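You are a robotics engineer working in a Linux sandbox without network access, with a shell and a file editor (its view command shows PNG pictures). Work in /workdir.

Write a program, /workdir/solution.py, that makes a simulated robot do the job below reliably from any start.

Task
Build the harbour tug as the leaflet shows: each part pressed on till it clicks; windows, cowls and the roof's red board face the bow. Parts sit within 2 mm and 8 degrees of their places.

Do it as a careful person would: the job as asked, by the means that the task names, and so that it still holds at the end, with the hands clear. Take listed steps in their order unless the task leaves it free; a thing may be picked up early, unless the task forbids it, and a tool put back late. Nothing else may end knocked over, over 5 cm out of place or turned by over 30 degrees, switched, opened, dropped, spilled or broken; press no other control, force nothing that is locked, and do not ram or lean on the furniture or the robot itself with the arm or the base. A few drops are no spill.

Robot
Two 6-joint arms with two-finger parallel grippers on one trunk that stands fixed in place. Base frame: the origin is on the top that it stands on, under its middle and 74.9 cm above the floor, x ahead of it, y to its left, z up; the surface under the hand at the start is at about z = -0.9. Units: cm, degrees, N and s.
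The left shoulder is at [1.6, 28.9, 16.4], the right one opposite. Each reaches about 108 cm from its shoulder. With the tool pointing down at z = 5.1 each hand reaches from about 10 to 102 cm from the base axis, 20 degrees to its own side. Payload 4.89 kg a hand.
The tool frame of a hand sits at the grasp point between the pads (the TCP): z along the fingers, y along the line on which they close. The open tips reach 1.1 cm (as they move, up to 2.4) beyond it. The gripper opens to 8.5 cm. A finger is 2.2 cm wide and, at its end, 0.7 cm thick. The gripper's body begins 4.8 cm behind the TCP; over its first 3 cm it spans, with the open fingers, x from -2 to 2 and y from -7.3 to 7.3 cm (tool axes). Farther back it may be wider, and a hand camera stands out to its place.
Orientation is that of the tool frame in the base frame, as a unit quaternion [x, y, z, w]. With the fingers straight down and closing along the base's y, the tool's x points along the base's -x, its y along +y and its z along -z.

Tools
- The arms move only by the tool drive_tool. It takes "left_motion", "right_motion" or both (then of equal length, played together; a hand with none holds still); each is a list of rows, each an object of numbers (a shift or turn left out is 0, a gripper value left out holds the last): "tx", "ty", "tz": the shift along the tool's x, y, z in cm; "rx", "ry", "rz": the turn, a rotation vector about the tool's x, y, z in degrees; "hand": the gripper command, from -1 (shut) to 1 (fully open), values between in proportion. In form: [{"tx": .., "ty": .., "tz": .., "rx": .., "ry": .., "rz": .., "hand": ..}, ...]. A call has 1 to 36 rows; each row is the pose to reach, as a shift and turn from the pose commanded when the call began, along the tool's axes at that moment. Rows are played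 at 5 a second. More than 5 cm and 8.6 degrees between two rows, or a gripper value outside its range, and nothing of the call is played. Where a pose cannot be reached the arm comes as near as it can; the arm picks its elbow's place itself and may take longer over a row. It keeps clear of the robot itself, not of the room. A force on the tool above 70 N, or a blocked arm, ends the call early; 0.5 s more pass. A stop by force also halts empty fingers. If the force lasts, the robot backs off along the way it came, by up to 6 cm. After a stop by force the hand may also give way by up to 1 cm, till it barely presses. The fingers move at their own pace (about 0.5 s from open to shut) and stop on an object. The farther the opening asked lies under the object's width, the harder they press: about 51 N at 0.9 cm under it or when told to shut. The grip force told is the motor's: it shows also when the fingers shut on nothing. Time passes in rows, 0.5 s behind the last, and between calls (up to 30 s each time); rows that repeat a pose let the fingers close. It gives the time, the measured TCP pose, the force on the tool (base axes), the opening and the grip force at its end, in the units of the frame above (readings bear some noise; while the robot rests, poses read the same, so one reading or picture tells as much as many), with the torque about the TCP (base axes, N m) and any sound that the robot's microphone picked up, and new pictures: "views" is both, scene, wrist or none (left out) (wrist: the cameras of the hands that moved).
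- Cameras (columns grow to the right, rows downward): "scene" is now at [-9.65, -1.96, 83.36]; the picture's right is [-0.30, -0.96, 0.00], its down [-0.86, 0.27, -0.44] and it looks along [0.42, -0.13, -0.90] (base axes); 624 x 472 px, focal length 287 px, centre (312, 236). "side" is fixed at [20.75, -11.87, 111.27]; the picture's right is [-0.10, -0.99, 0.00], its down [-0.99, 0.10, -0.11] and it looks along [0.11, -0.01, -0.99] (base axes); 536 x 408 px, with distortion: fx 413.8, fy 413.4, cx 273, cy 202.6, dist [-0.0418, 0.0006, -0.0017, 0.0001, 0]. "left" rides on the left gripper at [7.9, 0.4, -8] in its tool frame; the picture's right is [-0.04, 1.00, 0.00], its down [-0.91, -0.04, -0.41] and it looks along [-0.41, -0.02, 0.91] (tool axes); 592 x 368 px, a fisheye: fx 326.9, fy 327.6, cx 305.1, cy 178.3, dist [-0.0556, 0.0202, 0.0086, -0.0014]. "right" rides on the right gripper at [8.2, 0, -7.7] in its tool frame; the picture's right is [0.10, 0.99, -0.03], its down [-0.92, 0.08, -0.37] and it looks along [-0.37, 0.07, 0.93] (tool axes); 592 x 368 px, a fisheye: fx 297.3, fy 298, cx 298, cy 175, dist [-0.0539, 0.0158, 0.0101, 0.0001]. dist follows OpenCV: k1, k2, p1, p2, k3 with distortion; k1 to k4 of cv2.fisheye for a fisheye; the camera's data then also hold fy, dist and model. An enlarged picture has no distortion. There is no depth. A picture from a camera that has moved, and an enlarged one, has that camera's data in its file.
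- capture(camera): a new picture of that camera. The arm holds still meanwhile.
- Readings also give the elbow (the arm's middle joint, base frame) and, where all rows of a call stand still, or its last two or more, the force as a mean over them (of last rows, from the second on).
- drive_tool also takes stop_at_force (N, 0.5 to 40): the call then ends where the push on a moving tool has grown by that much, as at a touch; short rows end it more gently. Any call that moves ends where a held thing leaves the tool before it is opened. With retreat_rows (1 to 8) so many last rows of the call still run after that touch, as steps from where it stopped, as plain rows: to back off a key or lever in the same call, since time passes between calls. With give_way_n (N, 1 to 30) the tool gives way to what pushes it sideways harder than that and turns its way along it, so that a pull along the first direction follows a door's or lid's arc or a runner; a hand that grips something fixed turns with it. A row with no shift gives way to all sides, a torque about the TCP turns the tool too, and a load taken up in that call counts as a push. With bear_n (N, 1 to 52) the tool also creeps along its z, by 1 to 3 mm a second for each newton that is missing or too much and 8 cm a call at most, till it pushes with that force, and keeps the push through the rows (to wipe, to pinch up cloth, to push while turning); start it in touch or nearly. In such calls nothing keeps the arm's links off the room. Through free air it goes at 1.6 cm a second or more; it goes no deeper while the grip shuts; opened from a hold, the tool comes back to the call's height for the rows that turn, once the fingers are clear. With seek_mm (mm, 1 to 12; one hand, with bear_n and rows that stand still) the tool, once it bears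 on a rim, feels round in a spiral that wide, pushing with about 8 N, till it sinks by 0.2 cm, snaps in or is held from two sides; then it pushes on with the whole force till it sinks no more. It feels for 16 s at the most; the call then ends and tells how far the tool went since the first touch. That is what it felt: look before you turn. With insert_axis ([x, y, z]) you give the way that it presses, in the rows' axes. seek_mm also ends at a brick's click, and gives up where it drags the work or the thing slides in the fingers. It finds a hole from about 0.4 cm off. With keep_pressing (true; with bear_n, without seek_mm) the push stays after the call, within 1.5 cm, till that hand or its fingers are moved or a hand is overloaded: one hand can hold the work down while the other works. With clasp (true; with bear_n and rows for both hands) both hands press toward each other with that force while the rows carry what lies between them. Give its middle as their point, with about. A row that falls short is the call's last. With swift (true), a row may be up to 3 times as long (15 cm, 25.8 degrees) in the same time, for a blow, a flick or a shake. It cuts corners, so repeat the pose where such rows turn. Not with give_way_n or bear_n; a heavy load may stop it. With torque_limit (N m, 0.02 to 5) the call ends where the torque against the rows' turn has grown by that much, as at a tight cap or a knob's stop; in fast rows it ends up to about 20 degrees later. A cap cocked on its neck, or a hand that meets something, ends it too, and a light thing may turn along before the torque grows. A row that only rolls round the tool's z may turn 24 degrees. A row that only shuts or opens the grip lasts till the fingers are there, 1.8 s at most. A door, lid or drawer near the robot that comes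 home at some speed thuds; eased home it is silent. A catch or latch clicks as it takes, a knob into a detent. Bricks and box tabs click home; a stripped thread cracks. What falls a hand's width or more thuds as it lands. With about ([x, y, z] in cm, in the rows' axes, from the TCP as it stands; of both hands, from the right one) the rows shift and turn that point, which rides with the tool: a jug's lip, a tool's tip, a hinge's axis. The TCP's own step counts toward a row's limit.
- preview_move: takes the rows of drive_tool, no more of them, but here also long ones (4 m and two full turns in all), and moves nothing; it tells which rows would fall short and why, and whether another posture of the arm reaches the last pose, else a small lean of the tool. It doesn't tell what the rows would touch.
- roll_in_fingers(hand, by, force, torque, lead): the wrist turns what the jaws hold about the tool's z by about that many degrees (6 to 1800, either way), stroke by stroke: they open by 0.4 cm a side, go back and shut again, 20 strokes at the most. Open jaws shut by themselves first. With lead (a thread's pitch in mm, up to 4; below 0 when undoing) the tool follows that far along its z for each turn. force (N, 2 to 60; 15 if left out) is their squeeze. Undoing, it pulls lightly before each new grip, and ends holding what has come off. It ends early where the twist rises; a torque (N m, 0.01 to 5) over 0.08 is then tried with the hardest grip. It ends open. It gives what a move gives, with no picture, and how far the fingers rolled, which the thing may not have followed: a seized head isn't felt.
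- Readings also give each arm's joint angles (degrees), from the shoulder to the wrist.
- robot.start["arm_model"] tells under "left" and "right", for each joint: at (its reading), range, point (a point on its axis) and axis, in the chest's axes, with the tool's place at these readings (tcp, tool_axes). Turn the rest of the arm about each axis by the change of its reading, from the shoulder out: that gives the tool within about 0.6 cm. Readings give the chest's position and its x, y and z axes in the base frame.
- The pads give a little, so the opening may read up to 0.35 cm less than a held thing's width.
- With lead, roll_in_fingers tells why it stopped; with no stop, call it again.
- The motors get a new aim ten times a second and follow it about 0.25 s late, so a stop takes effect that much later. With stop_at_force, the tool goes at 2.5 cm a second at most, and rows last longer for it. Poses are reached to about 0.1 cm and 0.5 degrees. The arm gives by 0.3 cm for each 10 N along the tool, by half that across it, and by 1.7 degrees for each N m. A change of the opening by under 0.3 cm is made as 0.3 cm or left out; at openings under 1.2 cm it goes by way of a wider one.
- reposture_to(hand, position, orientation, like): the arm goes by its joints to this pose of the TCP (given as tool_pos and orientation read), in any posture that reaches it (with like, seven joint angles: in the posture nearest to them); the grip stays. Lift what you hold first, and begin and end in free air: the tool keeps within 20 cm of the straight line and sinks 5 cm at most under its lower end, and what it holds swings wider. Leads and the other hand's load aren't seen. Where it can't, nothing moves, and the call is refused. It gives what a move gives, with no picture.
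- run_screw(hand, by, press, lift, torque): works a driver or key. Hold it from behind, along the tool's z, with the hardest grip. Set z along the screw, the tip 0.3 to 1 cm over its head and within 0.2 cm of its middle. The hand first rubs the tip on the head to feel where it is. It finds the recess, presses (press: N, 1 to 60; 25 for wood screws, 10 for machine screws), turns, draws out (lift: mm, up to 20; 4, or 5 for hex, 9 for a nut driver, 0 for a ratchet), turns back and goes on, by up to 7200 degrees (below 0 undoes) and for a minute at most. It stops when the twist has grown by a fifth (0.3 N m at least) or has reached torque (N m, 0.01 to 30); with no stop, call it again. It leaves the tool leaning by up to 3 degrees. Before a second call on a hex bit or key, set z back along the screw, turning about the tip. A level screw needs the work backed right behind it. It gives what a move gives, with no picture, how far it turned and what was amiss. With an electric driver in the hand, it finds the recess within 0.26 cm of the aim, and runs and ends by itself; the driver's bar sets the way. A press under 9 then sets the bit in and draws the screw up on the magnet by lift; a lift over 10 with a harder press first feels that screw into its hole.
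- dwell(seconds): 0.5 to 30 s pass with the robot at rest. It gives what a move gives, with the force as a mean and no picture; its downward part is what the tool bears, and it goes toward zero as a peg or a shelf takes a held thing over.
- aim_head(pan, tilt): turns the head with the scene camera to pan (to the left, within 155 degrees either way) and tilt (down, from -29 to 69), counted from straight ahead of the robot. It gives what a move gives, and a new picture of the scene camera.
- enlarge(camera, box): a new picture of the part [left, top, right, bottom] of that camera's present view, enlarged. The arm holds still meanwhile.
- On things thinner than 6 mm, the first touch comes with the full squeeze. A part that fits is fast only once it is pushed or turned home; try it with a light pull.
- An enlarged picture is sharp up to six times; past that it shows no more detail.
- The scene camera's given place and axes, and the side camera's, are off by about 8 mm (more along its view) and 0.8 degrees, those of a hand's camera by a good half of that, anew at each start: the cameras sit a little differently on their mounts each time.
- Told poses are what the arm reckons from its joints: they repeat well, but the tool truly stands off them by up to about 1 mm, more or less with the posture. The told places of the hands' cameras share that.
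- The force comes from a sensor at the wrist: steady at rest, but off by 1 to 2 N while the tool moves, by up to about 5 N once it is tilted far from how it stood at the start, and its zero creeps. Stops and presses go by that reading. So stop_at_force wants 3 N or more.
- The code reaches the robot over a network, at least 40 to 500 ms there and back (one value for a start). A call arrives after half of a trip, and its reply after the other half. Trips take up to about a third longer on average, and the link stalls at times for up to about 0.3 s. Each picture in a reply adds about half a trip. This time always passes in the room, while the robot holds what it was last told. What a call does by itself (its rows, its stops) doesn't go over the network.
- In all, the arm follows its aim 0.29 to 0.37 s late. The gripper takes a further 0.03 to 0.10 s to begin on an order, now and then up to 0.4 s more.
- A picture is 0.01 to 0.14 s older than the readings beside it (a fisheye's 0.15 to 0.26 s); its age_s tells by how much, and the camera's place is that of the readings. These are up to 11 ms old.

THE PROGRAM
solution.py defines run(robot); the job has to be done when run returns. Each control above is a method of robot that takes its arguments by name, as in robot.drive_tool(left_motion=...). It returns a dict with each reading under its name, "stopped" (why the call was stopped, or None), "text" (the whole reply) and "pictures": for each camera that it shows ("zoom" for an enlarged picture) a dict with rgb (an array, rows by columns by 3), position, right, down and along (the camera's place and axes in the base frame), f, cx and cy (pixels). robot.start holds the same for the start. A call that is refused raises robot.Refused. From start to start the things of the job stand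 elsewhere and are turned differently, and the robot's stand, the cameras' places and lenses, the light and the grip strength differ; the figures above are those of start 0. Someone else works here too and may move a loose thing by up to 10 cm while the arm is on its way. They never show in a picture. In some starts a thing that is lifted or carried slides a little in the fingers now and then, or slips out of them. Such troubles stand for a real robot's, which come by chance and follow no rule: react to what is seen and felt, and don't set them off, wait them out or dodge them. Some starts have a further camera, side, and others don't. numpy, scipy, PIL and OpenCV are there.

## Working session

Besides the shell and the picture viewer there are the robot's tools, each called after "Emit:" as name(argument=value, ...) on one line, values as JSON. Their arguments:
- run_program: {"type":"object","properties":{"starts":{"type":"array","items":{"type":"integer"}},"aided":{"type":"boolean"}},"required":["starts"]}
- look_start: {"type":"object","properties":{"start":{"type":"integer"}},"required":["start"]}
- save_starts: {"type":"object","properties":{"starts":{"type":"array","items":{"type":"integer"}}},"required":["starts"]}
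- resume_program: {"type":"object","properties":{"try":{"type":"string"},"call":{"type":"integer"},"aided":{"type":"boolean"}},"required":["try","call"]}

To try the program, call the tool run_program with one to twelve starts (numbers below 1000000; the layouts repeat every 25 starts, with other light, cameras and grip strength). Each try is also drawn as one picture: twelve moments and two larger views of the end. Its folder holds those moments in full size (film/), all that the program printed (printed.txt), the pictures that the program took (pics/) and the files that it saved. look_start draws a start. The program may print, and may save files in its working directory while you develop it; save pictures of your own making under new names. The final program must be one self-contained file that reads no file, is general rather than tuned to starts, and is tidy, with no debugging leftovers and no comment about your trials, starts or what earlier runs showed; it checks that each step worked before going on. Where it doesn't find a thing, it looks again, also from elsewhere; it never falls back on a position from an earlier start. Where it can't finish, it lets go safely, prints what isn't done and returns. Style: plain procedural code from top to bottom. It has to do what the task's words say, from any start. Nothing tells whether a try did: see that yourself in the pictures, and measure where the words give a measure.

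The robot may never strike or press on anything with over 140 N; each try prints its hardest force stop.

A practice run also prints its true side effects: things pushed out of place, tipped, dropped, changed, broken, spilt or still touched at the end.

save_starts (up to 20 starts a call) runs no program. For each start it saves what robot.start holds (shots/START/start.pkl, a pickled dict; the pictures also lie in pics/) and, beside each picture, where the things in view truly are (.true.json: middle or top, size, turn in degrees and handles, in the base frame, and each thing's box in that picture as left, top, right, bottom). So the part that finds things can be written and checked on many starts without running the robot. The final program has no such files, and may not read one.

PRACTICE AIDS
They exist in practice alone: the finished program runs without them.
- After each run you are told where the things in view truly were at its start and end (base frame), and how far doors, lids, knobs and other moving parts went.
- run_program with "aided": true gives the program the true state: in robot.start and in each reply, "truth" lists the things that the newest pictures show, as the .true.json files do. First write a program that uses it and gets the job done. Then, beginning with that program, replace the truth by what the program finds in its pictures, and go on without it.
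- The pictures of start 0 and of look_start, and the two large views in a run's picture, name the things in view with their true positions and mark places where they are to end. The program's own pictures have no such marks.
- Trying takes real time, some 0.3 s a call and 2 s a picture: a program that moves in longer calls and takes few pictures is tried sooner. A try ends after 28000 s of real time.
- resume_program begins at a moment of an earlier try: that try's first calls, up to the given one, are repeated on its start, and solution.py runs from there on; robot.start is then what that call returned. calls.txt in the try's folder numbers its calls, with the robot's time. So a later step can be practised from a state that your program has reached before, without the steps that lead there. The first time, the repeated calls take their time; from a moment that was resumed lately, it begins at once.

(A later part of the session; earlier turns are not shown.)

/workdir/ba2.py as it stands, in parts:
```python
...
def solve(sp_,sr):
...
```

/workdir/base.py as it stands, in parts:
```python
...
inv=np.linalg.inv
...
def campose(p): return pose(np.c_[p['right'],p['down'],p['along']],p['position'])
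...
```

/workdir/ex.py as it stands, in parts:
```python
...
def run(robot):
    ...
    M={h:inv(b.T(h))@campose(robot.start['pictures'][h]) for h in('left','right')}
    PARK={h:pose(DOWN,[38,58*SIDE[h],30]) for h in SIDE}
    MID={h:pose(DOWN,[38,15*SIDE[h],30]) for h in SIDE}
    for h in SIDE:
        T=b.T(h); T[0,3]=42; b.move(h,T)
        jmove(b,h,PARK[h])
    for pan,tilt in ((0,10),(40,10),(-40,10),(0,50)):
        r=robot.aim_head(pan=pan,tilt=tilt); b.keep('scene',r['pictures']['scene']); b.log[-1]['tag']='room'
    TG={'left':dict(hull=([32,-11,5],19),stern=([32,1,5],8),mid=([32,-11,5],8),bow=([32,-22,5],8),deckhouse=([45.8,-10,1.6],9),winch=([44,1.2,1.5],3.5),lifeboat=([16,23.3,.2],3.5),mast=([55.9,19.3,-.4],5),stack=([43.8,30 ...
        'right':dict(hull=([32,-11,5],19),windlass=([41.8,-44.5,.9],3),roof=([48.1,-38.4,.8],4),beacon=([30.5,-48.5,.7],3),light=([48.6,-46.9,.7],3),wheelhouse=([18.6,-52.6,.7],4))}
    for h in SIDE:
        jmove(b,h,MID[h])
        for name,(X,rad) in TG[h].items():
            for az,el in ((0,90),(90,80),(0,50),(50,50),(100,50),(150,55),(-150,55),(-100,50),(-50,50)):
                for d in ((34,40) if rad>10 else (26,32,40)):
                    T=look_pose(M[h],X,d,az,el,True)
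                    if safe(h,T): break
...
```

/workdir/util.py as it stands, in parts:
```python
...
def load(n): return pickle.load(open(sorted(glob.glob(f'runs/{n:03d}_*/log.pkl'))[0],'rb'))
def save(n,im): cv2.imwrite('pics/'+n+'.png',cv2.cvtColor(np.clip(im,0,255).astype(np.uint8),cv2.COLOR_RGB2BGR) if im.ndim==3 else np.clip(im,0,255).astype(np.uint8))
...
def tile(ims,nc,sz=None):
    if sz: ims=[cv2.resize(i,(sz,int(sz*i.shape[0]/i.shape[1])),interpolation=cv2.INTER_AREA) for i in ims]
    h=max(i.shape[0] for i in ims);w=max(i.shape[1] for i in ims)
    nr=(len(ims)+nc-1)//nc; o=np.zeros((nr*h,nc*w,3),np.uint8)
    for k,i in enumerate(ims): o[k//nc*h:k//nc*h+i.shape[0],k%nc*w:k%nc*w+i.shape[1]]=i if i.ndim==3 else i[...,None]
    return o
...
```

View /workdir/pics/a.png

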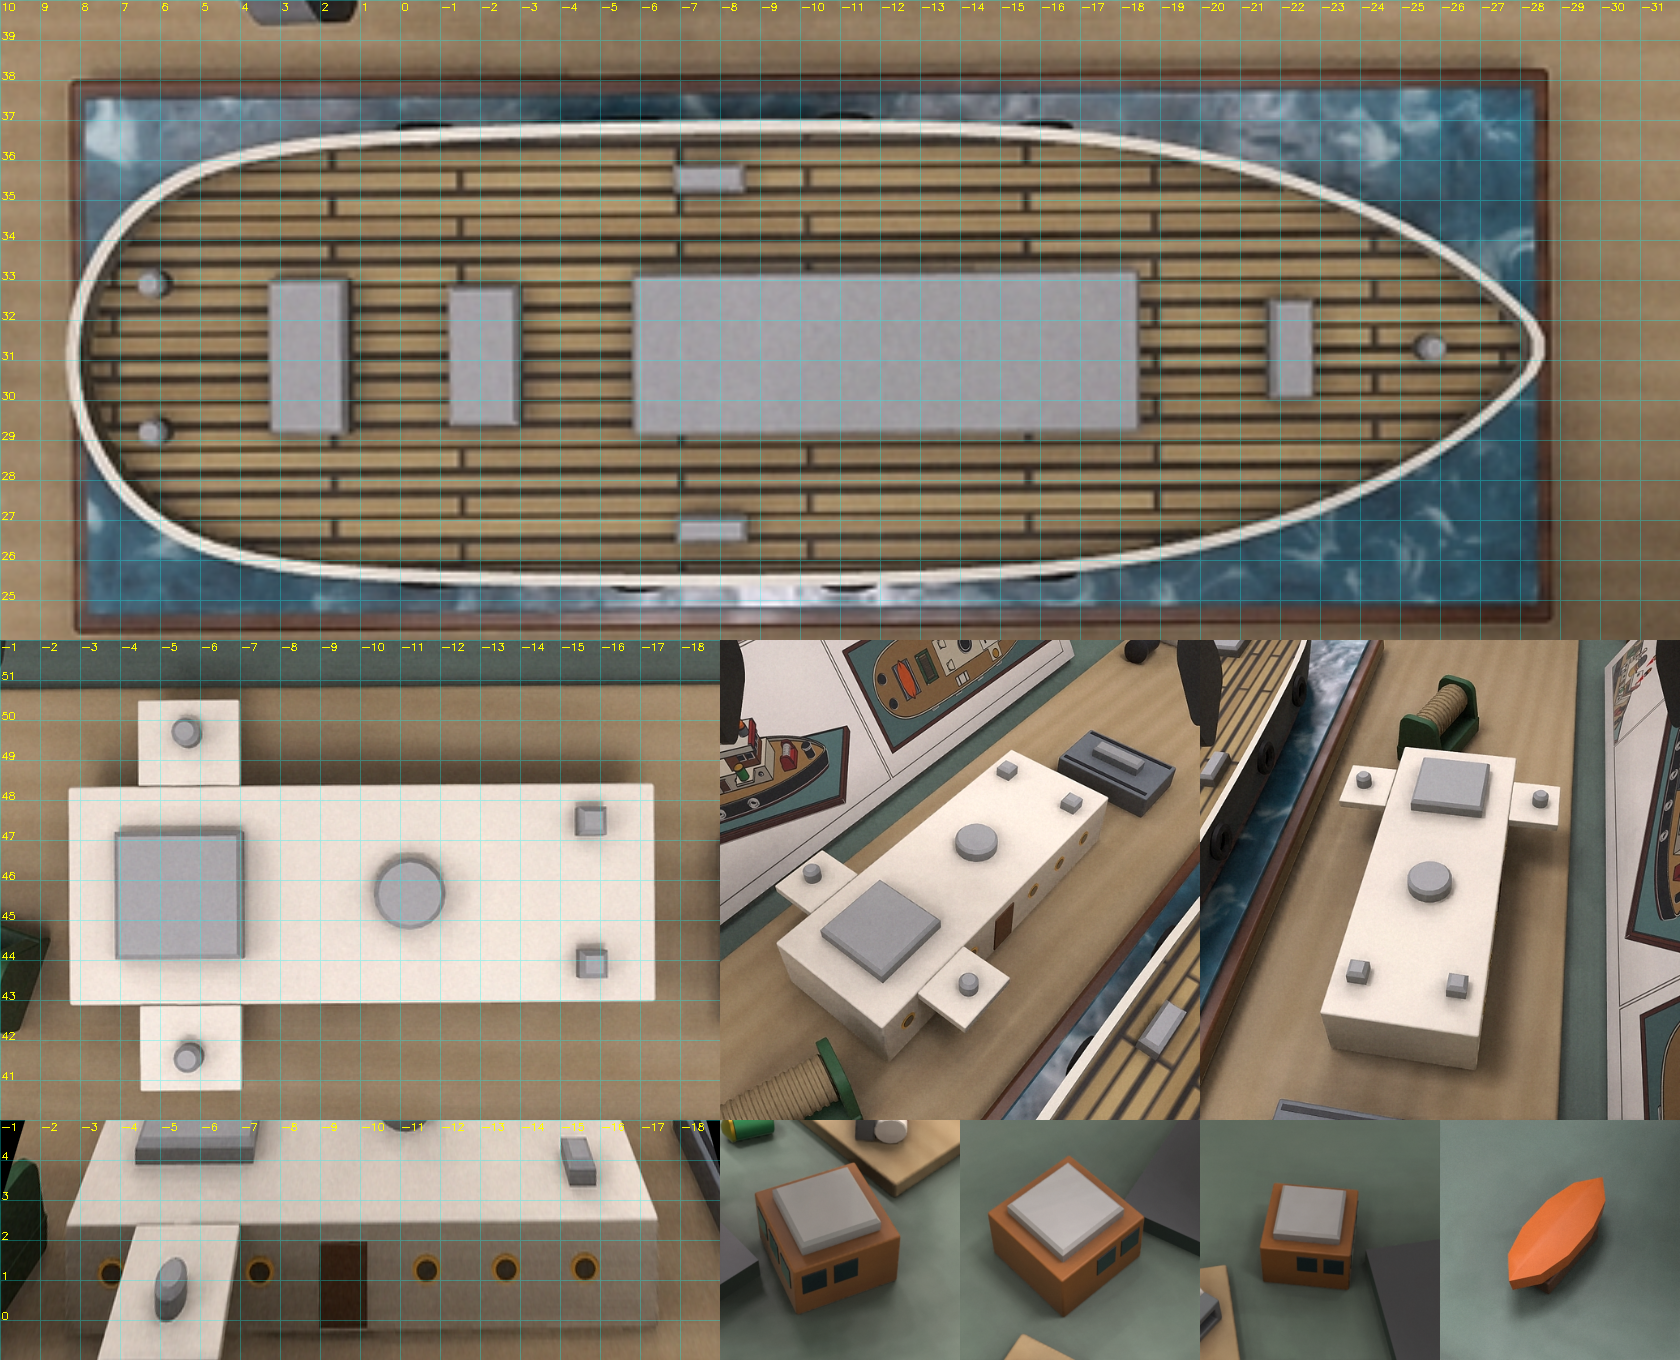

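```bash
mkdir -p /workdir/src && cd /workdir && cat > src/a_geom.py <<'E'
"""Builds the harbour tug from its loose parts, step by step as the leaflet shows.

Lengths are in cm, angles in degrees, forces in N. A pose is a 4 x 4 matrix.
"""
from itertools import product
from types import SimpleNamespace as Record

import cv2
import numpy as np
from numpy.linalg import inv, norm
from scipy.optimize import least_squares, linear_sum_assignment
from scipy.spatial import ConvexHull
from scipy.spatial.transform import Rotation

X, Y, Z = np.eye(3)
RANDOM = np.random.default_rng(0)


# ---------------------------------------------------------------- poses

def unit(v):
    v = np.asarray(v, float)
    return v / (norm(v, axis=-1, keepdims=True) + 1e-12)


def pose(axes, origin):
    """A pose, or a stack of them, from rotation matrices and origins."""
    axes, origin = np.asarray(axes, float), np.asarray(origin, float)
    out = np.zeros(np.broadcast_shapes(axes.shape[:-2], origin.shape[:-1]) + (4, 4))
    out[..., :3, :3], out[..., :3, 3], out[..., 3, 3] = axes, origin, 1
    return out


def shift(v):
    return pose(np.eye(3), v)


def turn(axis, degrees):
    vector = np.radians(degrees)[..., None] * np.asarray(axis, float)
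    axes = Rotation.from_rotvec(vector.reshape(-1, 3)).as_matrix()
    return pose(axes.reshape(vector.shape[:-1] + (3, 3)), np.zeros(3))


def nudge(step, about):
    """The motion that turns by step[3:] (radians) about a point and shifts by step[:3]."""
    axes = Rotation.from_rotvec(step[..., 3:]).as_matrix()
    return pose(axes, about + step[..., :3] - axes @ about)


def carry(T, points):
    """Points (n x 3) as moved by a pose, or by each of a stack of poses."""
    return points @ T[..., :3, :3].swapaxes(-1, -2) + T[..., None, :3, 3]


def spot(T, point):
    return T[..., :3, :3] @ np.asarray(point, float) + T[..., :3, 3]


def rotation_vector(T):
    return Rotation.from_matrix(T[..., :3, :3]).as_rotvec(degrees=True)


def angle(a, b):
    return np.degrees(np.arccos(np.clip((unit(a) * unit(b)).sum(-1), -1, 1)))


def swing(a, b):
    """The shortest turn that takes direction a to direction b."""
    axis = np.cross(a, b)
    if norm(axis) < 1e-6:
        axis = np.cross(a, X if abs(a[0]) < .9 else Y)
    return turn(unit(axis), angle(a, b))


E
cat > src/b_shapes.py <<'E'
# ---------------------------------------------------------------- the kit
# A shape is a list of convex solids, each a colour and its corners. A part's frame lies in
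# the middle of its socket's mouth, with x to the bow and z up.

CORNERS = np.array(list(product((-1., 1.), repeat=3)))


def block(colour, hx, hy, low, high, x=0, y=0):
    return [(colour, CORNERS * (hx, hy, (high - low) / 2) + (x, y, (high + low) / 2))]


def turned(colour, profile, axis='z', at=(0, 0, 0), sides=20):
    """A solid of revolution from pairs of radius and height."""
    a = np.arange(sides) * 2 * np.pi / sides
    points = np.vstack([np.c_[r * np.cos(a), r * np.sin(a), 0 * a + h] for r, h in profile])
    return [(colour, points[:, {'x': [2, 1, 0], 'y': [1, 2, 0], 'z': [0, 1, 2]}[axis]] + at)]


def mirrored(colour, points):
    """A solid from the corners of one quarter of it."""
    return [(colour, np.vstack([np.multiply(points, (a, b, 1)) for a in (1, -1) for b in (1, -1)]))]


def pair(solids, mirror=(1, -1, 1)):
    return solids + [(colour, points * mirror) for colour, points in solids]


def cheeks(colour, outline, inner, outer):
    return pair([(colour, np.array([(s * x, y, z) for x, z in outline for s in (1, -1) for y in (inner, outer)]))])


def round_peg(r, x, y, z):
    return turned('peg', [(r, 0), (r, PEG - CHAMFER), (r - CHAMFER, PEG)], at=(x, y, z))


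def square_peg(hx, hy, x, y, z):
    (_, points), = mirrored('peg', [(hx, hy, 0), (hx, hy, PEG - CHAMFER), (hx - CHAMFER, hy - CHAMFER, PEG)])
    return [('peg', points + (x, y, z))]


E
cat > src/d_model.py <<'E'
def faces_and_edges(points):
    """A convex solid's triangles with their planes, and its edges with the two triangles that meet there."""
    hull = ConvexHull(points)
    edges = [(*np.delete(corners, k), i, j)
             for i, corners in enumerate(hull.simplices) for k, j in enumerate(hull.neighbors[i])
             if i < j and hull.equations[i, :3] @ hull.equations[j, :3] < .9999]
    return hull.simplices, hull.equations, np.array(edges)


def cast(model, start, ends):
    """For each line from start to an end, the share of its length at which it enters each solid."""
    height = model.planes[:, :3] @ start + model.planes[:, 3]
    rate = (ends - start) @ model.planes[:, :3].T + 1e-12
    t = -height / rate
    enter = np.maximum.reduceat(np.where(rate < 0, t, -np.inf), model.first_plane, axis=1)
    leave = np.minimum.reduceat(np.where(rate > 0, t, np.inf), model.first_plane, axis=1)
    return np.where((enter < leave) & (leave > 0), enter, np.inf)


def build_model(solids, scale=1., spacing=.12):
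    """Samples a shape's edges and surface, for matching it to pictures."""
    planes, edge, skin, bounds = [], [], [], []
    for number, (colour, points) in enumerate(solids):
        points = points * scale
        triangles, faces, edges = faces_and_edges(points)
        planes.append(np.unique(faces.round(4), axis=0))
        bounds.append((points.min(0), points.max(0)))
        for a, b, i, j in edges:
            along = points[b] - points[a]
            count = int(norm(along) / spacing + RANDOM.random())
            edge += [(*points[a] + along * (k + .5) / count, *unit(along), *faces[i, :3], *faces[j, :3], number)
                     for k in range(count)]
        a, b, c = points[triangles].swapaxes(0, 1)
        area = norm(np.cross(b - a, c - a), axis=1).cumsum() / 2
        marks = np.arange(.5, area[-1] / spacing ** 2)
        k = np.searchsorted(area, marks * spacing ** 2)
        u, v = np.sqrt(marks * .7549 % 1)[:, None], (marks * .5698 % 1)[:, None]
        skin.append(np.c_[a[k] * (1 - u) + u * (b[k] * (1 - v) + c[k] * v), faces[k, :3], 0 * k + number])
    edge, skin = np.array(edge), RANDOM.permutation(np.vstack(skin))
    corners = np.vstack([points for _, points in solids]) * scale
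    model = Record(planes=np.vstack(planes), first_plane=np.cumsum([0] + [len(p) for p in planes[:-1]]),
                   solids=[(colour, points * scale) for colour, points in solids], bounds=np.array(bounds),
                   corners=corners[ConvexHull(corners).vertices], middle=(corners.min(0) + corners.max(0)) / 2,
                   edge=edge[:, :3], tangent=edge[:, 3:6], flanks=edge[:, 6:12].reshape(-1, 2, 3),
                   edge_solid=edge[:, 12].astype(int))
    model.radius = norm(corners - model.middle, axis=1).max()
    model.crease = angle(model.flanks[:, 0], model.flanks[:, 1]) > 35
    outside = (skin[:, :3] + .005 * skin[:, 3:6]) @ model.planes[:, :3].T + model.planes[:, 3]
    skin = skin[np.maximum.reduceat(outside, model.first_plane, axis=1).min(1) > 0]
    model.skin, model.normal, model.skin_solid = skin[:, :3], skin[:, 3:6], skin[:, 6].astype(int)
    model.area = len(skin) * spacing ** 2
    return model


E
cat > src/e_edges.py <<'E'
# ---------------------------------------------------------------- fitting models to edges

def to_pixels(view, points):
    """Pixel places of points that are given in the camera's frame."""
    return points[..., :2] / np.maximum(points[..., 2:], .1) * view.f + view.centre


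def pixels(view, points):
    return to_pixels(view, (points - view.pose[:3, 3]) @ view.pose[:3, :3])


def sample(image, at):
    at = at.astype(np.float32)
    return cv2.remap(image, at[..., 0], at[..., 1], cv2.INTER_LINEAR, borderMode=cv2.BORDER_REPLICATE)


def blurred(view, sigma):
    sigma = 2 ** (round(2 * np.log2(max(sigma, 1))) / 2)
    if sigma not in view.blurs:
        view.blurs[sigma] = cv2.GaussianBlur(np.sqrt(view.rgb.astype(np.float32) + 10), (0, 0), sigma)
    return view.blurs[sigma], sigma


def trace(model, T, view, reach, others=(), most=350):
    """Edge strength in a picture along short lines across the model's visible edges.

    Each line has 2 * HALF + 1 samples and spans the reach to either side. slope tells by how many
    samples each edge moves for a nudge of the model about its middle.
    """
    local = inv(view.pose) @ T
    eye = inv(local)[:3, 3]
    facing = np.einsum('nkj,nj->nk', model.flanks, unit(eye - model.edge)) > 0
    k = np.flatnonzero(np.where(model.crease, facing.any(1), facing[:, 0] != facing[:, 1]))
    at = to_pixels(view, carry(local, model.edge[k]))
    k = k[((at > 4) & (at < np.array(view.rgb.shape[1::-1]) - 5)).all(1)]
    k = k[np.linspace(0, len(k) - 1, min(len(k), 2 * most)).astype(int)]
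    proud = model.edge[k] + .012 * unit(model.flanks[k].sum(1)) + .05 * unit(eye - model.edge[k])
    seen = cast(model, eye, proud).min(1) > 1
    for other, U in others:
        into = inv(U) @ T
        seen &= cast(other, spot(into, eye), carry(into, proud)).min(1) > 1
    k = k[seen]
    if len(k) == 0:
        return None
    points = carry(local, model.edge[k])
    at = to_pixels(view, points)
    along = unit(to_pixels(view, points + .01 * model.tangent[k] @ local[:3, :3].T) - at)
    across = along[:, ::-1] * (1, -1)
    pitch = max(reach * view.f / points[:, 2].mean() / HALF, .5)
    image, sigma = blurred(view, pitch)
    line = at[:, None] + across[:, None] * pitch * np.arange(-HALF, HALF + 1)[:, None]
    a, b, c, d = (sample(image, line + sigma * (i * across + 1.5 * j * along)[:, None])
                  for i in (1, -1) for j in (1, -1))
    contrast = np.maximum(norm(a + b - c - d, axis=2) - norm(a - b + c - d, axis=2), 0) / 2
    normal = np.c_[across, -(across * points[:, :2]).sum(1) / points[:, 2]] @ view.pose[:3, :3].T
    normal *= view.f / points[:, 2:] / pitch
    lever = (model.edge[k] - model.middle) @ T[:3, :3].T
    return Record(index=k, at=at, across=across, pitch=pitch, strength=contrast / (contrast + 1.),
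                  slope=np.c_[normal, np.cross(lever, normal)])


def nearest_edges(strength, expected, width):
    """Per line, the place of the edge that best matches the expected place, and how well it does."""
    left, mid, right = strength[:, :-2], strength[:, 1:-1], strength[:, 2:]
    place = np.arange(1 - HALF, HALF) + np.clip((right - left) / (4 * mid - 2 * left - 2 * right + 1e-6), -.5, .5)
    merit = mid * ((mid >= left) & (mid > right)) * np.exp(-.5 * ((place - expected[:, None]) / width) ** 2)
    best = np.arange(len(merit)), merit.argmax(1)
    return place[best], merit[best]


def fit_edges(model, T, views, slack, reaches, others=()):
    """Moves a model onto its edges in the views; slack is how far each of the six axes is expected to be off.

    Returns the pose and the share of the visible edges that the pictures bear out.
    """
    stiffness, total, support = np.diag(1 / np.square(slack)), np.zeros(6), 0.
    for reach in reaches:
        traces = [t for t in (trace(model, T, view, reach, others) for view in views) if t]
        if not traces:
            return T, 0.
        slope, strength = np.vstack([t.slope for t in traces]), np.vstack([t.strength for t in traces])
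        table = np.pad(strength, ((0, 0), (1, 1))).ravel()
        rows = np.arange(len(slope)) * (2 * HALF + 3)
        step, spread = np.zeros(6), inv(slope.T @ slope / len(slope) / (.3 * HALF) ** 2 + stiffness)
        for _ in range(6):
            steps = RANDOM.multivariate_normal(step, spread, 500, method='eigh', check_valid='ignore')
            steps[:2] = step, np.zeros(6)
            merit = table[np.clip(steps @ slope.T + HALF + 1.5, 0, 2 * HALF + 2).astype(np.int32) + rows].mean(1)
            merit -= .002 * np.square((steps + total) / slack).sum(1)
            elite = steps[np.argsort(-merit)[:25]]
            step = elite[0]
            spread = (elite - step).T @ (elite - step) / 40
        for width in (2, 1.5, 1.5):
            place, merit = nearest_edges(strength, slope @ step, width)
            weighted = slope.T * merit * 40 / len(slope)
            step = np.linalg.solve(weighted @ slope + stiffness, weighted @ place - stiffness @ total)
        T, total = nudge(step, spot(T, model.middle)) @ T, total + step
        support = np.minimum(merit / .25, 1).mean()
    return T, support


E
cat > kit0.py <<'E'
SRC=dict(
hull="""pair(round_peg(0.351, -16.2, 1.85, 0)) + round_peg(0.351, 15.7, 0, 0) + square_peg(1.0, 1.95, -12.35, 0, 0)
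 + square_peg(0.87, 1.75, -7.95, 0, 0) + pair(square_peg(0.871, 0.35, -2.3, 4.38, 0))
 + square_peg(6.32, 2.0, 2.07, 0, 0) + square_peg(0.55, 1.25, 12.2, 0, 0)
 + block('brown', 20.3, 7.6, -4.08, -2.8, 0.01) + block('water', 19.8, 7.1, -2.8, -2.56, 0.01)""",
deckhouse="""block('white', 7.32, 2.72, 0, 2.7) + pair(block('white', 1.27, 1.1, 2.3, 2.7, 4.3, 3.8))
 + square_peg(1.6, 1.6, 4.52, 0, 2.7) + round_peg(0.87, -1.2, 0, 2.7)
 + pair(square_peg(0.36, 0.36, -5.65, 1.77, 2.7)) + pair(round_peg(0.35, 4.31, 4.02, 2.7))
 + pair(block('brown', 0.58, .02, .02, 2.1, 0.35, 2.72))""",
winch="""block('green', 1.35, 2.25, 0, 0.9) + cheeks('green', [(1.3, 0.9), (0.85, 2.7), (0.5, 3.0)], 1.85, 2.22)
 + turned('rope', [(0.8, -1.85), (0.8, 1.85)], 'y', (0, 0, 2.0)) + block('hole', .92, 1.80000, -.005, .05)""",
hatch="""block('slate', 1.55, 2.55, 0, 1.25) + square_peg(0.38, 1.2, 0, 0, 1.25)
 + pair(block('black', 0.1, 2.35, 1, 1.27, 1.26), (-1, 1, 1)) + block('hole', 1.05000, 2, -.005, .05)""",
lifeboat="""block('brown', 0.65, 1.55, 0, 0.85) + block('hole', .42, 1.25000, -.005, .05)
 + mirrored('orange', [(0, 2.95, 2.1), (0.72, 1.95, 2.02), (1.05, 0.67, 2.0), (0, 0.68, 2.28), (0, 1.96, 2.22),
 (0, 2.9, 1.5), (0.66, 1.94, 1.35), (0.95, 0.66, 1.3), (0, 1.7, 0.8)])""",
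stack="""turned('yellow', [(1.45, 0), (1.45, 3.9)]) + turned('red', [(1.47, 2.55), (1.47, 3.35)])
 + round_peg(0.8, 0, 0, 3.9) + turned('hole', [(0.9, -.005), (0.9, .05)])""",
crown="""turned('black', [(1.55, 0), (1.55, 1.24)]) + turned('black', [(1.08, 1), (1.08, 1.26)])
 + turned('hole', [(.85, -.005), (.85, .05)])""",
bollard="""turned('black', [(0.67, 0), (0.67, 1.8)]) + turned('black', [(0.62, 1.8), (0.78, 1.9), (0.78, 2.15), (0.5, 2.28)])
 + turned('hole', [(0.39, -.005), (0.39, .05)])""",
raft="""block('slate', 1.25, 0.7, 0, 0.9) + turned('white', [(0.72, -1.35), (0.72, 1.35)], 'x', (0, 0, 1.55))
 + pair(turned('red', [(0.74, 0.6), (0.74, 0.76)], 'x', (0, 0, 1.55)), (-1, 1, 1)) + block('hole', 0.92, 0.4, -.005, .05)""",
cowl="""block('white', 0.62, 0.62, 0, 1.4) + turned('white', [(0.45, 1.4), (0.45, 2.7)])
 + turned('white', [(0.25, -0.58), (0.52, -0.3), (0.63, 0.2), (0.72, 0.64)], 'x', (0, 0, 3.08))
 + turned('red', [(0.61, .6), (0.61, 0.66)], 'x', (0, 0, 3.08)) + block('hole', 0.4, 0.4, -.005, .05)""",
windlass="""block('red', 1.0, 1.7, 0, 0.95) + cheeks('red', [(0.96, 0.95), (0.62, 2.25), (0.35, 2.47)], 1.3, 1.67)
 + turned('black', [(0.56, -1.3), (0.56, 1.3)], 'y', (0, 0, 1.75)) + block('hole', 0.6, 1.31, -.005, .05)""",
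roof="""block('white', 2.54, 2.54, 0, 1.07) + block('red', 0.22, 2.25, 0.1, 1.09, 2.35)
 + square_peg(0.36, 0.36, -1.5, 0, 1.07) + round_peg(0.35, 1.45, 0, 1.07) + block('hole', 1.65000, 1.65000, -.005, .05)""",
beacon="""turned('slate', [(0.68, 0), (0.68, 1.25)]) + turned('amber', [(0.57, 1.25), (0.54, 1.9), (0.27, 2.26)])
 + turned('hole', [(0.39, -.005), (0.39, .05)])""",
light="""turned('red', [(0.62, 0), (0.62, 1.8)]) + turned('brass', [(0.68, 1.8), (0.68, 1.92), (0.15, 2.25)])
 + turned('hole', [(0.39, -.005), (0.39, .05)])""",
wheelhouse="""block('teak', 2.14, 2.14, 0, 2.7) + square_peg(1.6, 1.6, 0, 0, 2.7)
 + pair(block('glass', 0.55, .02, 1.3, 2.3, 1.27, 2.14) + block('glass', 0.55, .02, 1.3, 2.3, -0.05, 2.14))
 + pair(block('glass', .02, 0.5, 1.3, 2.3, 2.14, 1.25)) + block('glass', .02, 0.5, 1.3, 2.3, 2.14) + block('hole', 1.65000, 1.65000, -.005, .05)""",
mast="""block('yellow', 0.63, 0.63, 0, 1.45) + turned('yellow', [(0.36, 1.45), (0.21, 7.6)], sides=12)
 + turned('brass', [(0.26, 7.6), (0.26, 7.95), (0.15, 8.1)], sides=12)
 + turned('yellow', [(0.12, -1.75), (0.12, 1.75)], 'y', (0, 0, 5.7), 12) + block('hole', 0.4, 0.4, -.005, .05)""",
)
E
cat > fitkit.py <<'E'
import re,sys,pickle,json
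import util as U
G={}
for f in ('a_geom','b_shapes','d_model','e_edges'): exec(open(f'src/{f}.py').read(),globals())
PEG,CHAMFER,HALF=.57,.11,12
from kit0 import SRC
L=pickle.load(open('d7.pkl','rb'))
def mkview(p): return Record(rgb=p['rgb'],f=p['f'],centre=np.array([p['cx'],p['cy']])-.5,pose=U.campose(p),blurs={})
def lying(az,roll,tilt=90): return turn(Z,az)@turn(Y,tilt)@turn(Z,roll)
INIT=dict(hull=((31.15,-10.05,4.08),turn(Z,-89.6)),deckhouse=((45.8,-10,1.63),turn(Z,90)),winch=((44,1.2,1.5),turn(Z,-19)),hatch=((44.8,-21.5,.9),turn(Z,-90)),lifeboat=((16,23.3,.2),turn(Z,-96)),
 windlass=((41.8,-44.5,.9),lying(127,0,102)),wheelhouse=((18.6,-52.6,.7),turn(Z,163)),roof=((48.1,-38.4,.8),turn(Z,2)),mast=((55.9,19.3,-.4),lying(80,0,93)),
 beacon=((30.5,-48.5,.7),0),stack=((43.8,30.2,1.45),0),crown=((31.6,28.2,.6),turn(Z,0)),bollard=((27.5,20.8,.7),0),raft=((33.8,19.6,.7),90),cowl=((32.1,14.3,.63),180),light=((48.3,-45.9,.65),0))
def draw(m,T,v,sz=250,pad=1.15):
    t=trace(m,T,v,.1,most=3000); c=pixels(v,spot(T,m.middle)); r=m.radius*v.f/norm(v.pose[:3,3]-T[:3,3])*pad
    k=sz/(2*r); im=cv2.warpAffine(v.rgb,np.array([[k,0,sz/2-c[0]*k],[0,k,sz/2-c[1]*k]]),(sz,sz),flags=cv2.INTER_CUBIC)
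    if t:
        for a in ((t.at-c)*k+sz/2).round().astype(int):
            if 0<=a.min() and a.max()<sz: im[a[1],a[0]]=(0,255,255)
    return im
def fit(name,src,views,T,iters=(2.5,2,1.5,1.2,1),reach=.25):
    global PEG,CHAMFER
    pat=r'(?<![\d.])\d+\.\d{1,3}(?!\d)'
    lits=sorted(set(re.findall(pat,src))); p0=np.array([float(a) for a in lits]+[PEG,CHAMFER]); p=p0.copy()
    code=compile('('+re.sub(pat,lambda m:'P[%d]'%lits.index(m.group()),src)+')','s','eval')
    def solids(p):
        global PEG,CHAMFER
        PEG,CHAMFER=p[-2:]; return eval(code,globals(),{'P':p})
    for w in iters:
        S=solids(p); m=build_model(S,spacing=.08)
        dV=[]
        for k in range(len(p)):
            q=p.copy();q[k]+=1e-4; dV.append([(a[1]-b[1])/1e-4 for a,b in zip(solids(q),S)])
        solids(p)
        D=np.zeros((len(m.edge),len(p),3))
        for s,(c,pts) in enumerate(S):
            e=faces_and_edges(pts)[2]; idx=np.flatnonzero(m.edge_solid==s); A=pts[e[:,0]];B=pts[e[:,1]]
            t=np.clip(((m.edge[idx,None]-A)*(B-A)).sum(2)/((B-A)**2).sum(1),0,1); d=norm(A+t[...,None]*(B-A)-m.edge[idx,None],axis=2); j=d.argmin(1); t=t[np.arange(len(idx)),j][:,None]
            for k in range(len(p)): D[idx,k]=dV[k][s][e[j,0]]*(1-t)+dV[k][s][e[j,1]]*t
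        n=len(p)+6+3*len(views); Js=[];rs=[];ws=[]
        for i,v in enumerate(views):
            t=trace(m,T,v,reach,most=1500,others=OTH.get(name,()))
            if not t: continue
            pl,me=nearest_edges(t.strength,np.zeros(len(t.at)),w*1.5)
            J=np.zeros((len(pl),n)); J[:,:len(p)]=np.einsum('nkj,nj->nk',D[t.index]@T[:3,:3].T,t.slope[:,:3]); J[:,len(p):len(p)+6]=t.slope; J[:,len(p)+6+3*i:len(p)+9+3*i]=-t.slope[:,:3]
            Js.append(J);rs.append(pl);ws.append(me)
        J=np.vstack(Js);r=np.concatenate(rs);wt=np.concatenate(ws)*.3
        pri=np.r_[np.full(len(p)-2,1/.06**2),[1/(.05 if name in('hull','deckhouse') else .0001)**2]*2,np.full(6,1.),np.full(3*len(views),1/.02**2)]
        cur=np.r_[p-p0,np.zeros(6),np.concatenate([v.pose[:3,3]-v.p0 for v in views])]
        x=np.linalg.solve((J.T*wt)@J+np.diag(pri),(J.T*wt)@r-pri*cur)
        p+=x[:len(p)]; T=nudge(x[len(p):len(p)+6],spot(T,m.middle))@T
        for i,v in enumerate(views): v.pose[:3,3]+=x[len(p)+6+3*i:len(p)+9+3*i]
    m=build_model(solids(p),spacing=.05)
    return re.sub(pat,lambda a:'%.2f'%p[lits.index(a.group())],src),m,T,np.minimum(wt/.3/.25,1).mean()
OTH={}
if __name__=='__main__':
  out={};ims=[];poses={}
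  for name in (sys.argv[1:] or SRC):
    views=[mkview(p) for p in L if p['tag'][0] in ((name,) if name!='hull' else('stern','mid','bow'))]
    for v in views: v.p0=v.pose[:3,3].copy()
    m=build_model(eval('('+SRC[name]+')')); c,R=INIT[name]
    cand=[R] if not np.isscalar(R) else [lying(a,R) for a in range(0,360,20)]
    best=None
    for R in cand:
        T=shift(c)@R@shift(-m.middle*(name!='hull'))
        if name=='hull':
            o=[(-18.35,0),(-18,1.7),(-17,3.5),(-15,4.85),(-12,5.55),(0,5.82),(7,5.5),(12,4.3),(16,2.3),(18.5,0)]
            OTH['hull']=[(build_model([('x',np.array([(x,y*s,z) for x,y in o for s in(1,-1) for z in(-2.5,-.1)]))],spacing=1),T)]
        r=fit_edges(m,T,views[:5],np.array([.3,.3,.2,.05,.05,.2])*(.2 if name=='hull' else 1),(.6,.3) if name!='hull' else (.2,),OTH.get(name,()))
        if best is None or r[1]>best[1]: best=r
    T,s=fit_edges(m,best[0],views,np.array([.1,.1,.1,.05,.05,.05]),(.25,),OTH.get(name,()))
    src,m,T,s2=fit(name,SRC[name],views,T)
    out[name]=src; poses[name]=T
    print(name,round(s,2),round(s2,2),spot(T,m.middle).round(2),'tilt',angle(T[:3,2],Z).round(1),round(PEG,3),round(CHAMFER,3)); print('  ',src.replace('\n',''))
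    if name!='hull': ims+=[draw(m,T,views[i%len(views)]) for i in (1,3,-2)]
  pickle.dump((out,poses),open('kitfit.pkl','wb'))
  U.save('a',U.tile(ims,9))
E
rm -f pics/a.png; time python3 fitkit.py
```

```text
bash:  1817 Killed                     python3 fitkit.py

real	0m10.618s
user	0m10.147s
sys	0m4.252s
```

```bash
cd /workdir && python3 - <<'E'
s=open('src/d_model.py').read()
s=s.replace("""    for number, (colour, points) in enumerate(solids):
""","""    patch = sum(ConvexHull(points * scale).area for _, points in solids) / 2000
    for number, (_, points) in enumerate(solids):
""").replace("area[-1] / spacing ** 2","area[-1] / patch").replace("marks * spacing ** 2","marks * patch").replace("len(skin) * spacing ** 2","len(skin) * patch")
open('src/d_model.py','w').write(s)
E
export OMP_NUM_THREADS=1; time python3 fitkit.py
```

```text
hull 0.65 0.86 [ 31.24 -10.11   2.57] tilt 0.0 0.586 0.126
   pair(round_peg(0.34, -16.33, 1.86, 0)) + round_peg(0.34, 15.81, 0, 0) + square_peg(0.98, 1.96, -12.41, 0, 0) + square_peg(0.88, 1.76, -8.00, 0, 0) + pair(square_peg(0.88, 0.35, -2.33, 4.41, 0)) + square_peg(6.37, 2.06, 2.08, 0, 0) + square_peg(0.54, 1.28, 12.27, 0, 0) + block('brown', 20.30, 7.62, -3.64, -2.93, 0.09) + block('water', 19.76, 7.05, -2.93, -2.58, 0.09)
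deckhouse 0.89 0.92 [ 45.68 -10.03   1.65] tilt 0.1 0.615 0.128
   block('white', 7.33, 2.72, 0, 2.67) + pair(block('white', 1.26, 1.10, 2.33, 2.67, 4.31, 3.79)) + square_peg(1.57, 1.57, 4.51, 0, 2.67) + round_peg(0.89, -1.18, 0, 2.67) + pair(square_peg(0.35, 0.35, -5.69, 1.76, 2.67)) + pair(round_peg(0.34, 4.31, 4.02, 2.67)) + pair(block('brown', 0.48, .02, .02, 2.17, 0.34, 2.72))
winch 0.72 0.85 [43.95  1.17  1.46] tilt 0.1 0.615 0.128
   block('green', 1.36, 2.23, 0, 0.95) + cheeks('green', [(1.28, 0.95), (1.00, 2.73), (0.63, 3.02)], 1.86, 2.25) + turned('rope', [(0.80, -1.86), (0.80, 1.86)], 'y', (0, 0, 1.98)) + block('hole', .92, 1.80000, -.005, .05)
hatch 0.78 0.89 [ 44.72 -21.5    0.89] tilt 0.2 0.615 0.128
   block('slate', 1.55, 2.53, 0, 1.26) + square_peg(0.40, 1.28, 0, 0, 1.26) + pair(block('black', 0.11, 2.37, 1, 1.31, 1.27), (-1, 1, 1)) + block('hole', 1.05000, 2, -.005, .05)
lifeboat 0.69 0.92 [15.99 23.3   0.08] tilt 0.7 0.615 0.128
   block('brown', 0.65, 1.66, 0, 0.84) + block('hole', .42, 1.25000, -.005, .05) + mirrored('orange', [(0, 2.95, 2.08), (0.74, 2.05, 2.07), (1.07, 0.77, 2.07), (0, 0.68, 2.28), (0, 1.96, 2.22), (0, 2.81, 1.35), (0.65, 1.96, 1.23), (0.95, 0.65, 1.20), (0, 1.70, 0.80)])
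stack 0.92 0.93 [43.81 30.18  1.42] tilt 90.1 0.615 0.128
   turned('yellow', [(1.46, 0), (1.46, 3.90)]) + turned('red', [(1.49, 2.55), (1.49, 3.32)]) + round_peg(0.78, 0, 0, 3.90) + turned('hole', [(0.95, -.005), (0.95, .05)])
crown 0.91 0.99 [31.59 28.15  0.61] tilt 0.7 0.615 0.128
   turned('black', [(1.57, 0), (1.57, 1.24)]) + turned('black', [(1.09, 1), (1.09, 1.27)]) + turned('hole', [(.85, -.005), (.85, .05)])
bollard 0.71 0.87 [27.48 20.84  0.73] tilt 87.1 0.615 0.128
   turned('black', [(0.66, 0), (0.66, 1.76)]) + turned('black', [(0.62, 1.76), (0.78, 1.78), (0.78, 2.10), (0.48, 2.24)]) + turned('hole', [(0.36, -.005), (0.36, .05)])
raft 0.83 0.9 [33.75 19.58  0.68] tilt 90.1 0.615 0.128
   block('slate', 1.26, 0.74, 0, 0.85) + turned('white', [(0.71, -1.36), (0.71, 1.36)], 'x', (0, 0, 1.55)) + pair(turned('red', [(0.73, 0.61), (0.73, 0.77)], 'x', (0, 0, 1.55)), (-1, 1, 1)) + block('hole', 0.92, 0.43, -.005, .05)
cowl 0.41 0.5 [32.18 13.66  0.58] tilt 89.3 0.615 0.128
   block('white', 0.63, 0.63, 0, 1.40) + turned('white', [(0.45, 1.40), (0.45, 2.68)]) + turned('white', [(0.25, -0.58), (0.54, -0.37), (0.63, 0.20), (0.74, 0.53)], 'x', (0, 0, 3.09)) + turned('red', [(0.65, .6), (0.65, 0.61)], 'x', (0, 0, 3.09)) + block('hole', 0.39, 0.39, -.005, .05)
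windlass 0.5 0.69 [ 41.62 -44.6    0.93] tilt 101.7 0.615 0.128
   block('red', 1.02, 1.69, 0, 0.93) + cheeks('red', [(0.93, 0.93), (0.68, 2.23), (0.33, 2.37)], 1.32, 1.69) + turned('black', [(0.54, -1.32), (0.54, 1.32)], 'y', (0, 0, 1.72)) + block('hole', 0.65, 1.30, -.005, .05)
roof 0.64 0.81 [ 48.05 -38.38   0.64] tilt 0.4 0.615 0.128
   block('white', 2.54, 2.54, 0, 0.95) + block('red', 0.24, 2.27, -0.16, 0.96, 2.32) + square_peg(0.35, 0.35, -1.50, 0, 0.95) + round_peg(0.35, 1.44, 0, 0.95) + block('hole', 1.65000, 1.65000, -.005, .05)
beacon 0.54 0.69 [ 30.4  -48.45   0.63] tilt 90.2 0.615 0.128
   turned('slate', [(0.70, 0), (0.70, 1.27)]) + turned('amber', [(0.62, 1.27), (0.60, 1.86), (0.39, 2.24)]) + turned('hole', [(0.47, -.005), (0.47, .05)])
light 0.21 0.28 [ 48.45 -46.13   0.43] tilt 81.0 0.615 0.128
   turned('red', [(0.60, 0), (0.60, 1.89)]) + turned('brass', [(0.67, 1.89), (0.67, 1.92), (0.12, 2.14)]) + turned('hole', [(0.40, -.005), (0.40, .05)])
wheelhouse 0.69 0.93 [ 18.54 -52.64   0.77] tilt 0.0 0.615 0.128
   block('teak', 2.13, 2.13, 0, 2.68) + square_peg(1.57, 1.57, 0, 0, 2.68) + pair(block('glass', 0.63, .02, 1.21, 2.28, 1.23, 2.13) + block('glass', 0.63, .02, 1.21, 2.28, -0.04, 2.13)) + pair(block('glass', .02, 0.46, 1.21, 2.28, 2.13, 1.26)) + block('glass', .02, 0.46, 1.21, 2.28, 2.13) + block('hole', 1.65000, 1.65000, -.005, .05)
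mast 0.8 0.91 [55.88 19.29 -0.43] tilt 93.1 0.615 0.128
   block('yellow', 0.62, 0.62, 0, 1.53) + turned('yellow', [(0.35, 1.53), (0.18, 7.61)], sides=12) + turned('brass', [(0.24, 7.61), (0.24, 8.09), (0.17, 8.13)], sides=12) + turned('yellow', [(0.12, -1.76), (0.12, 1.76)], 'y', (0, 0, 5.66), 12) + block('hole', 0.41, 0.41, -.005, .05)
real	0m16.161s
user	0m14.688s
sys	0m0.907s
```

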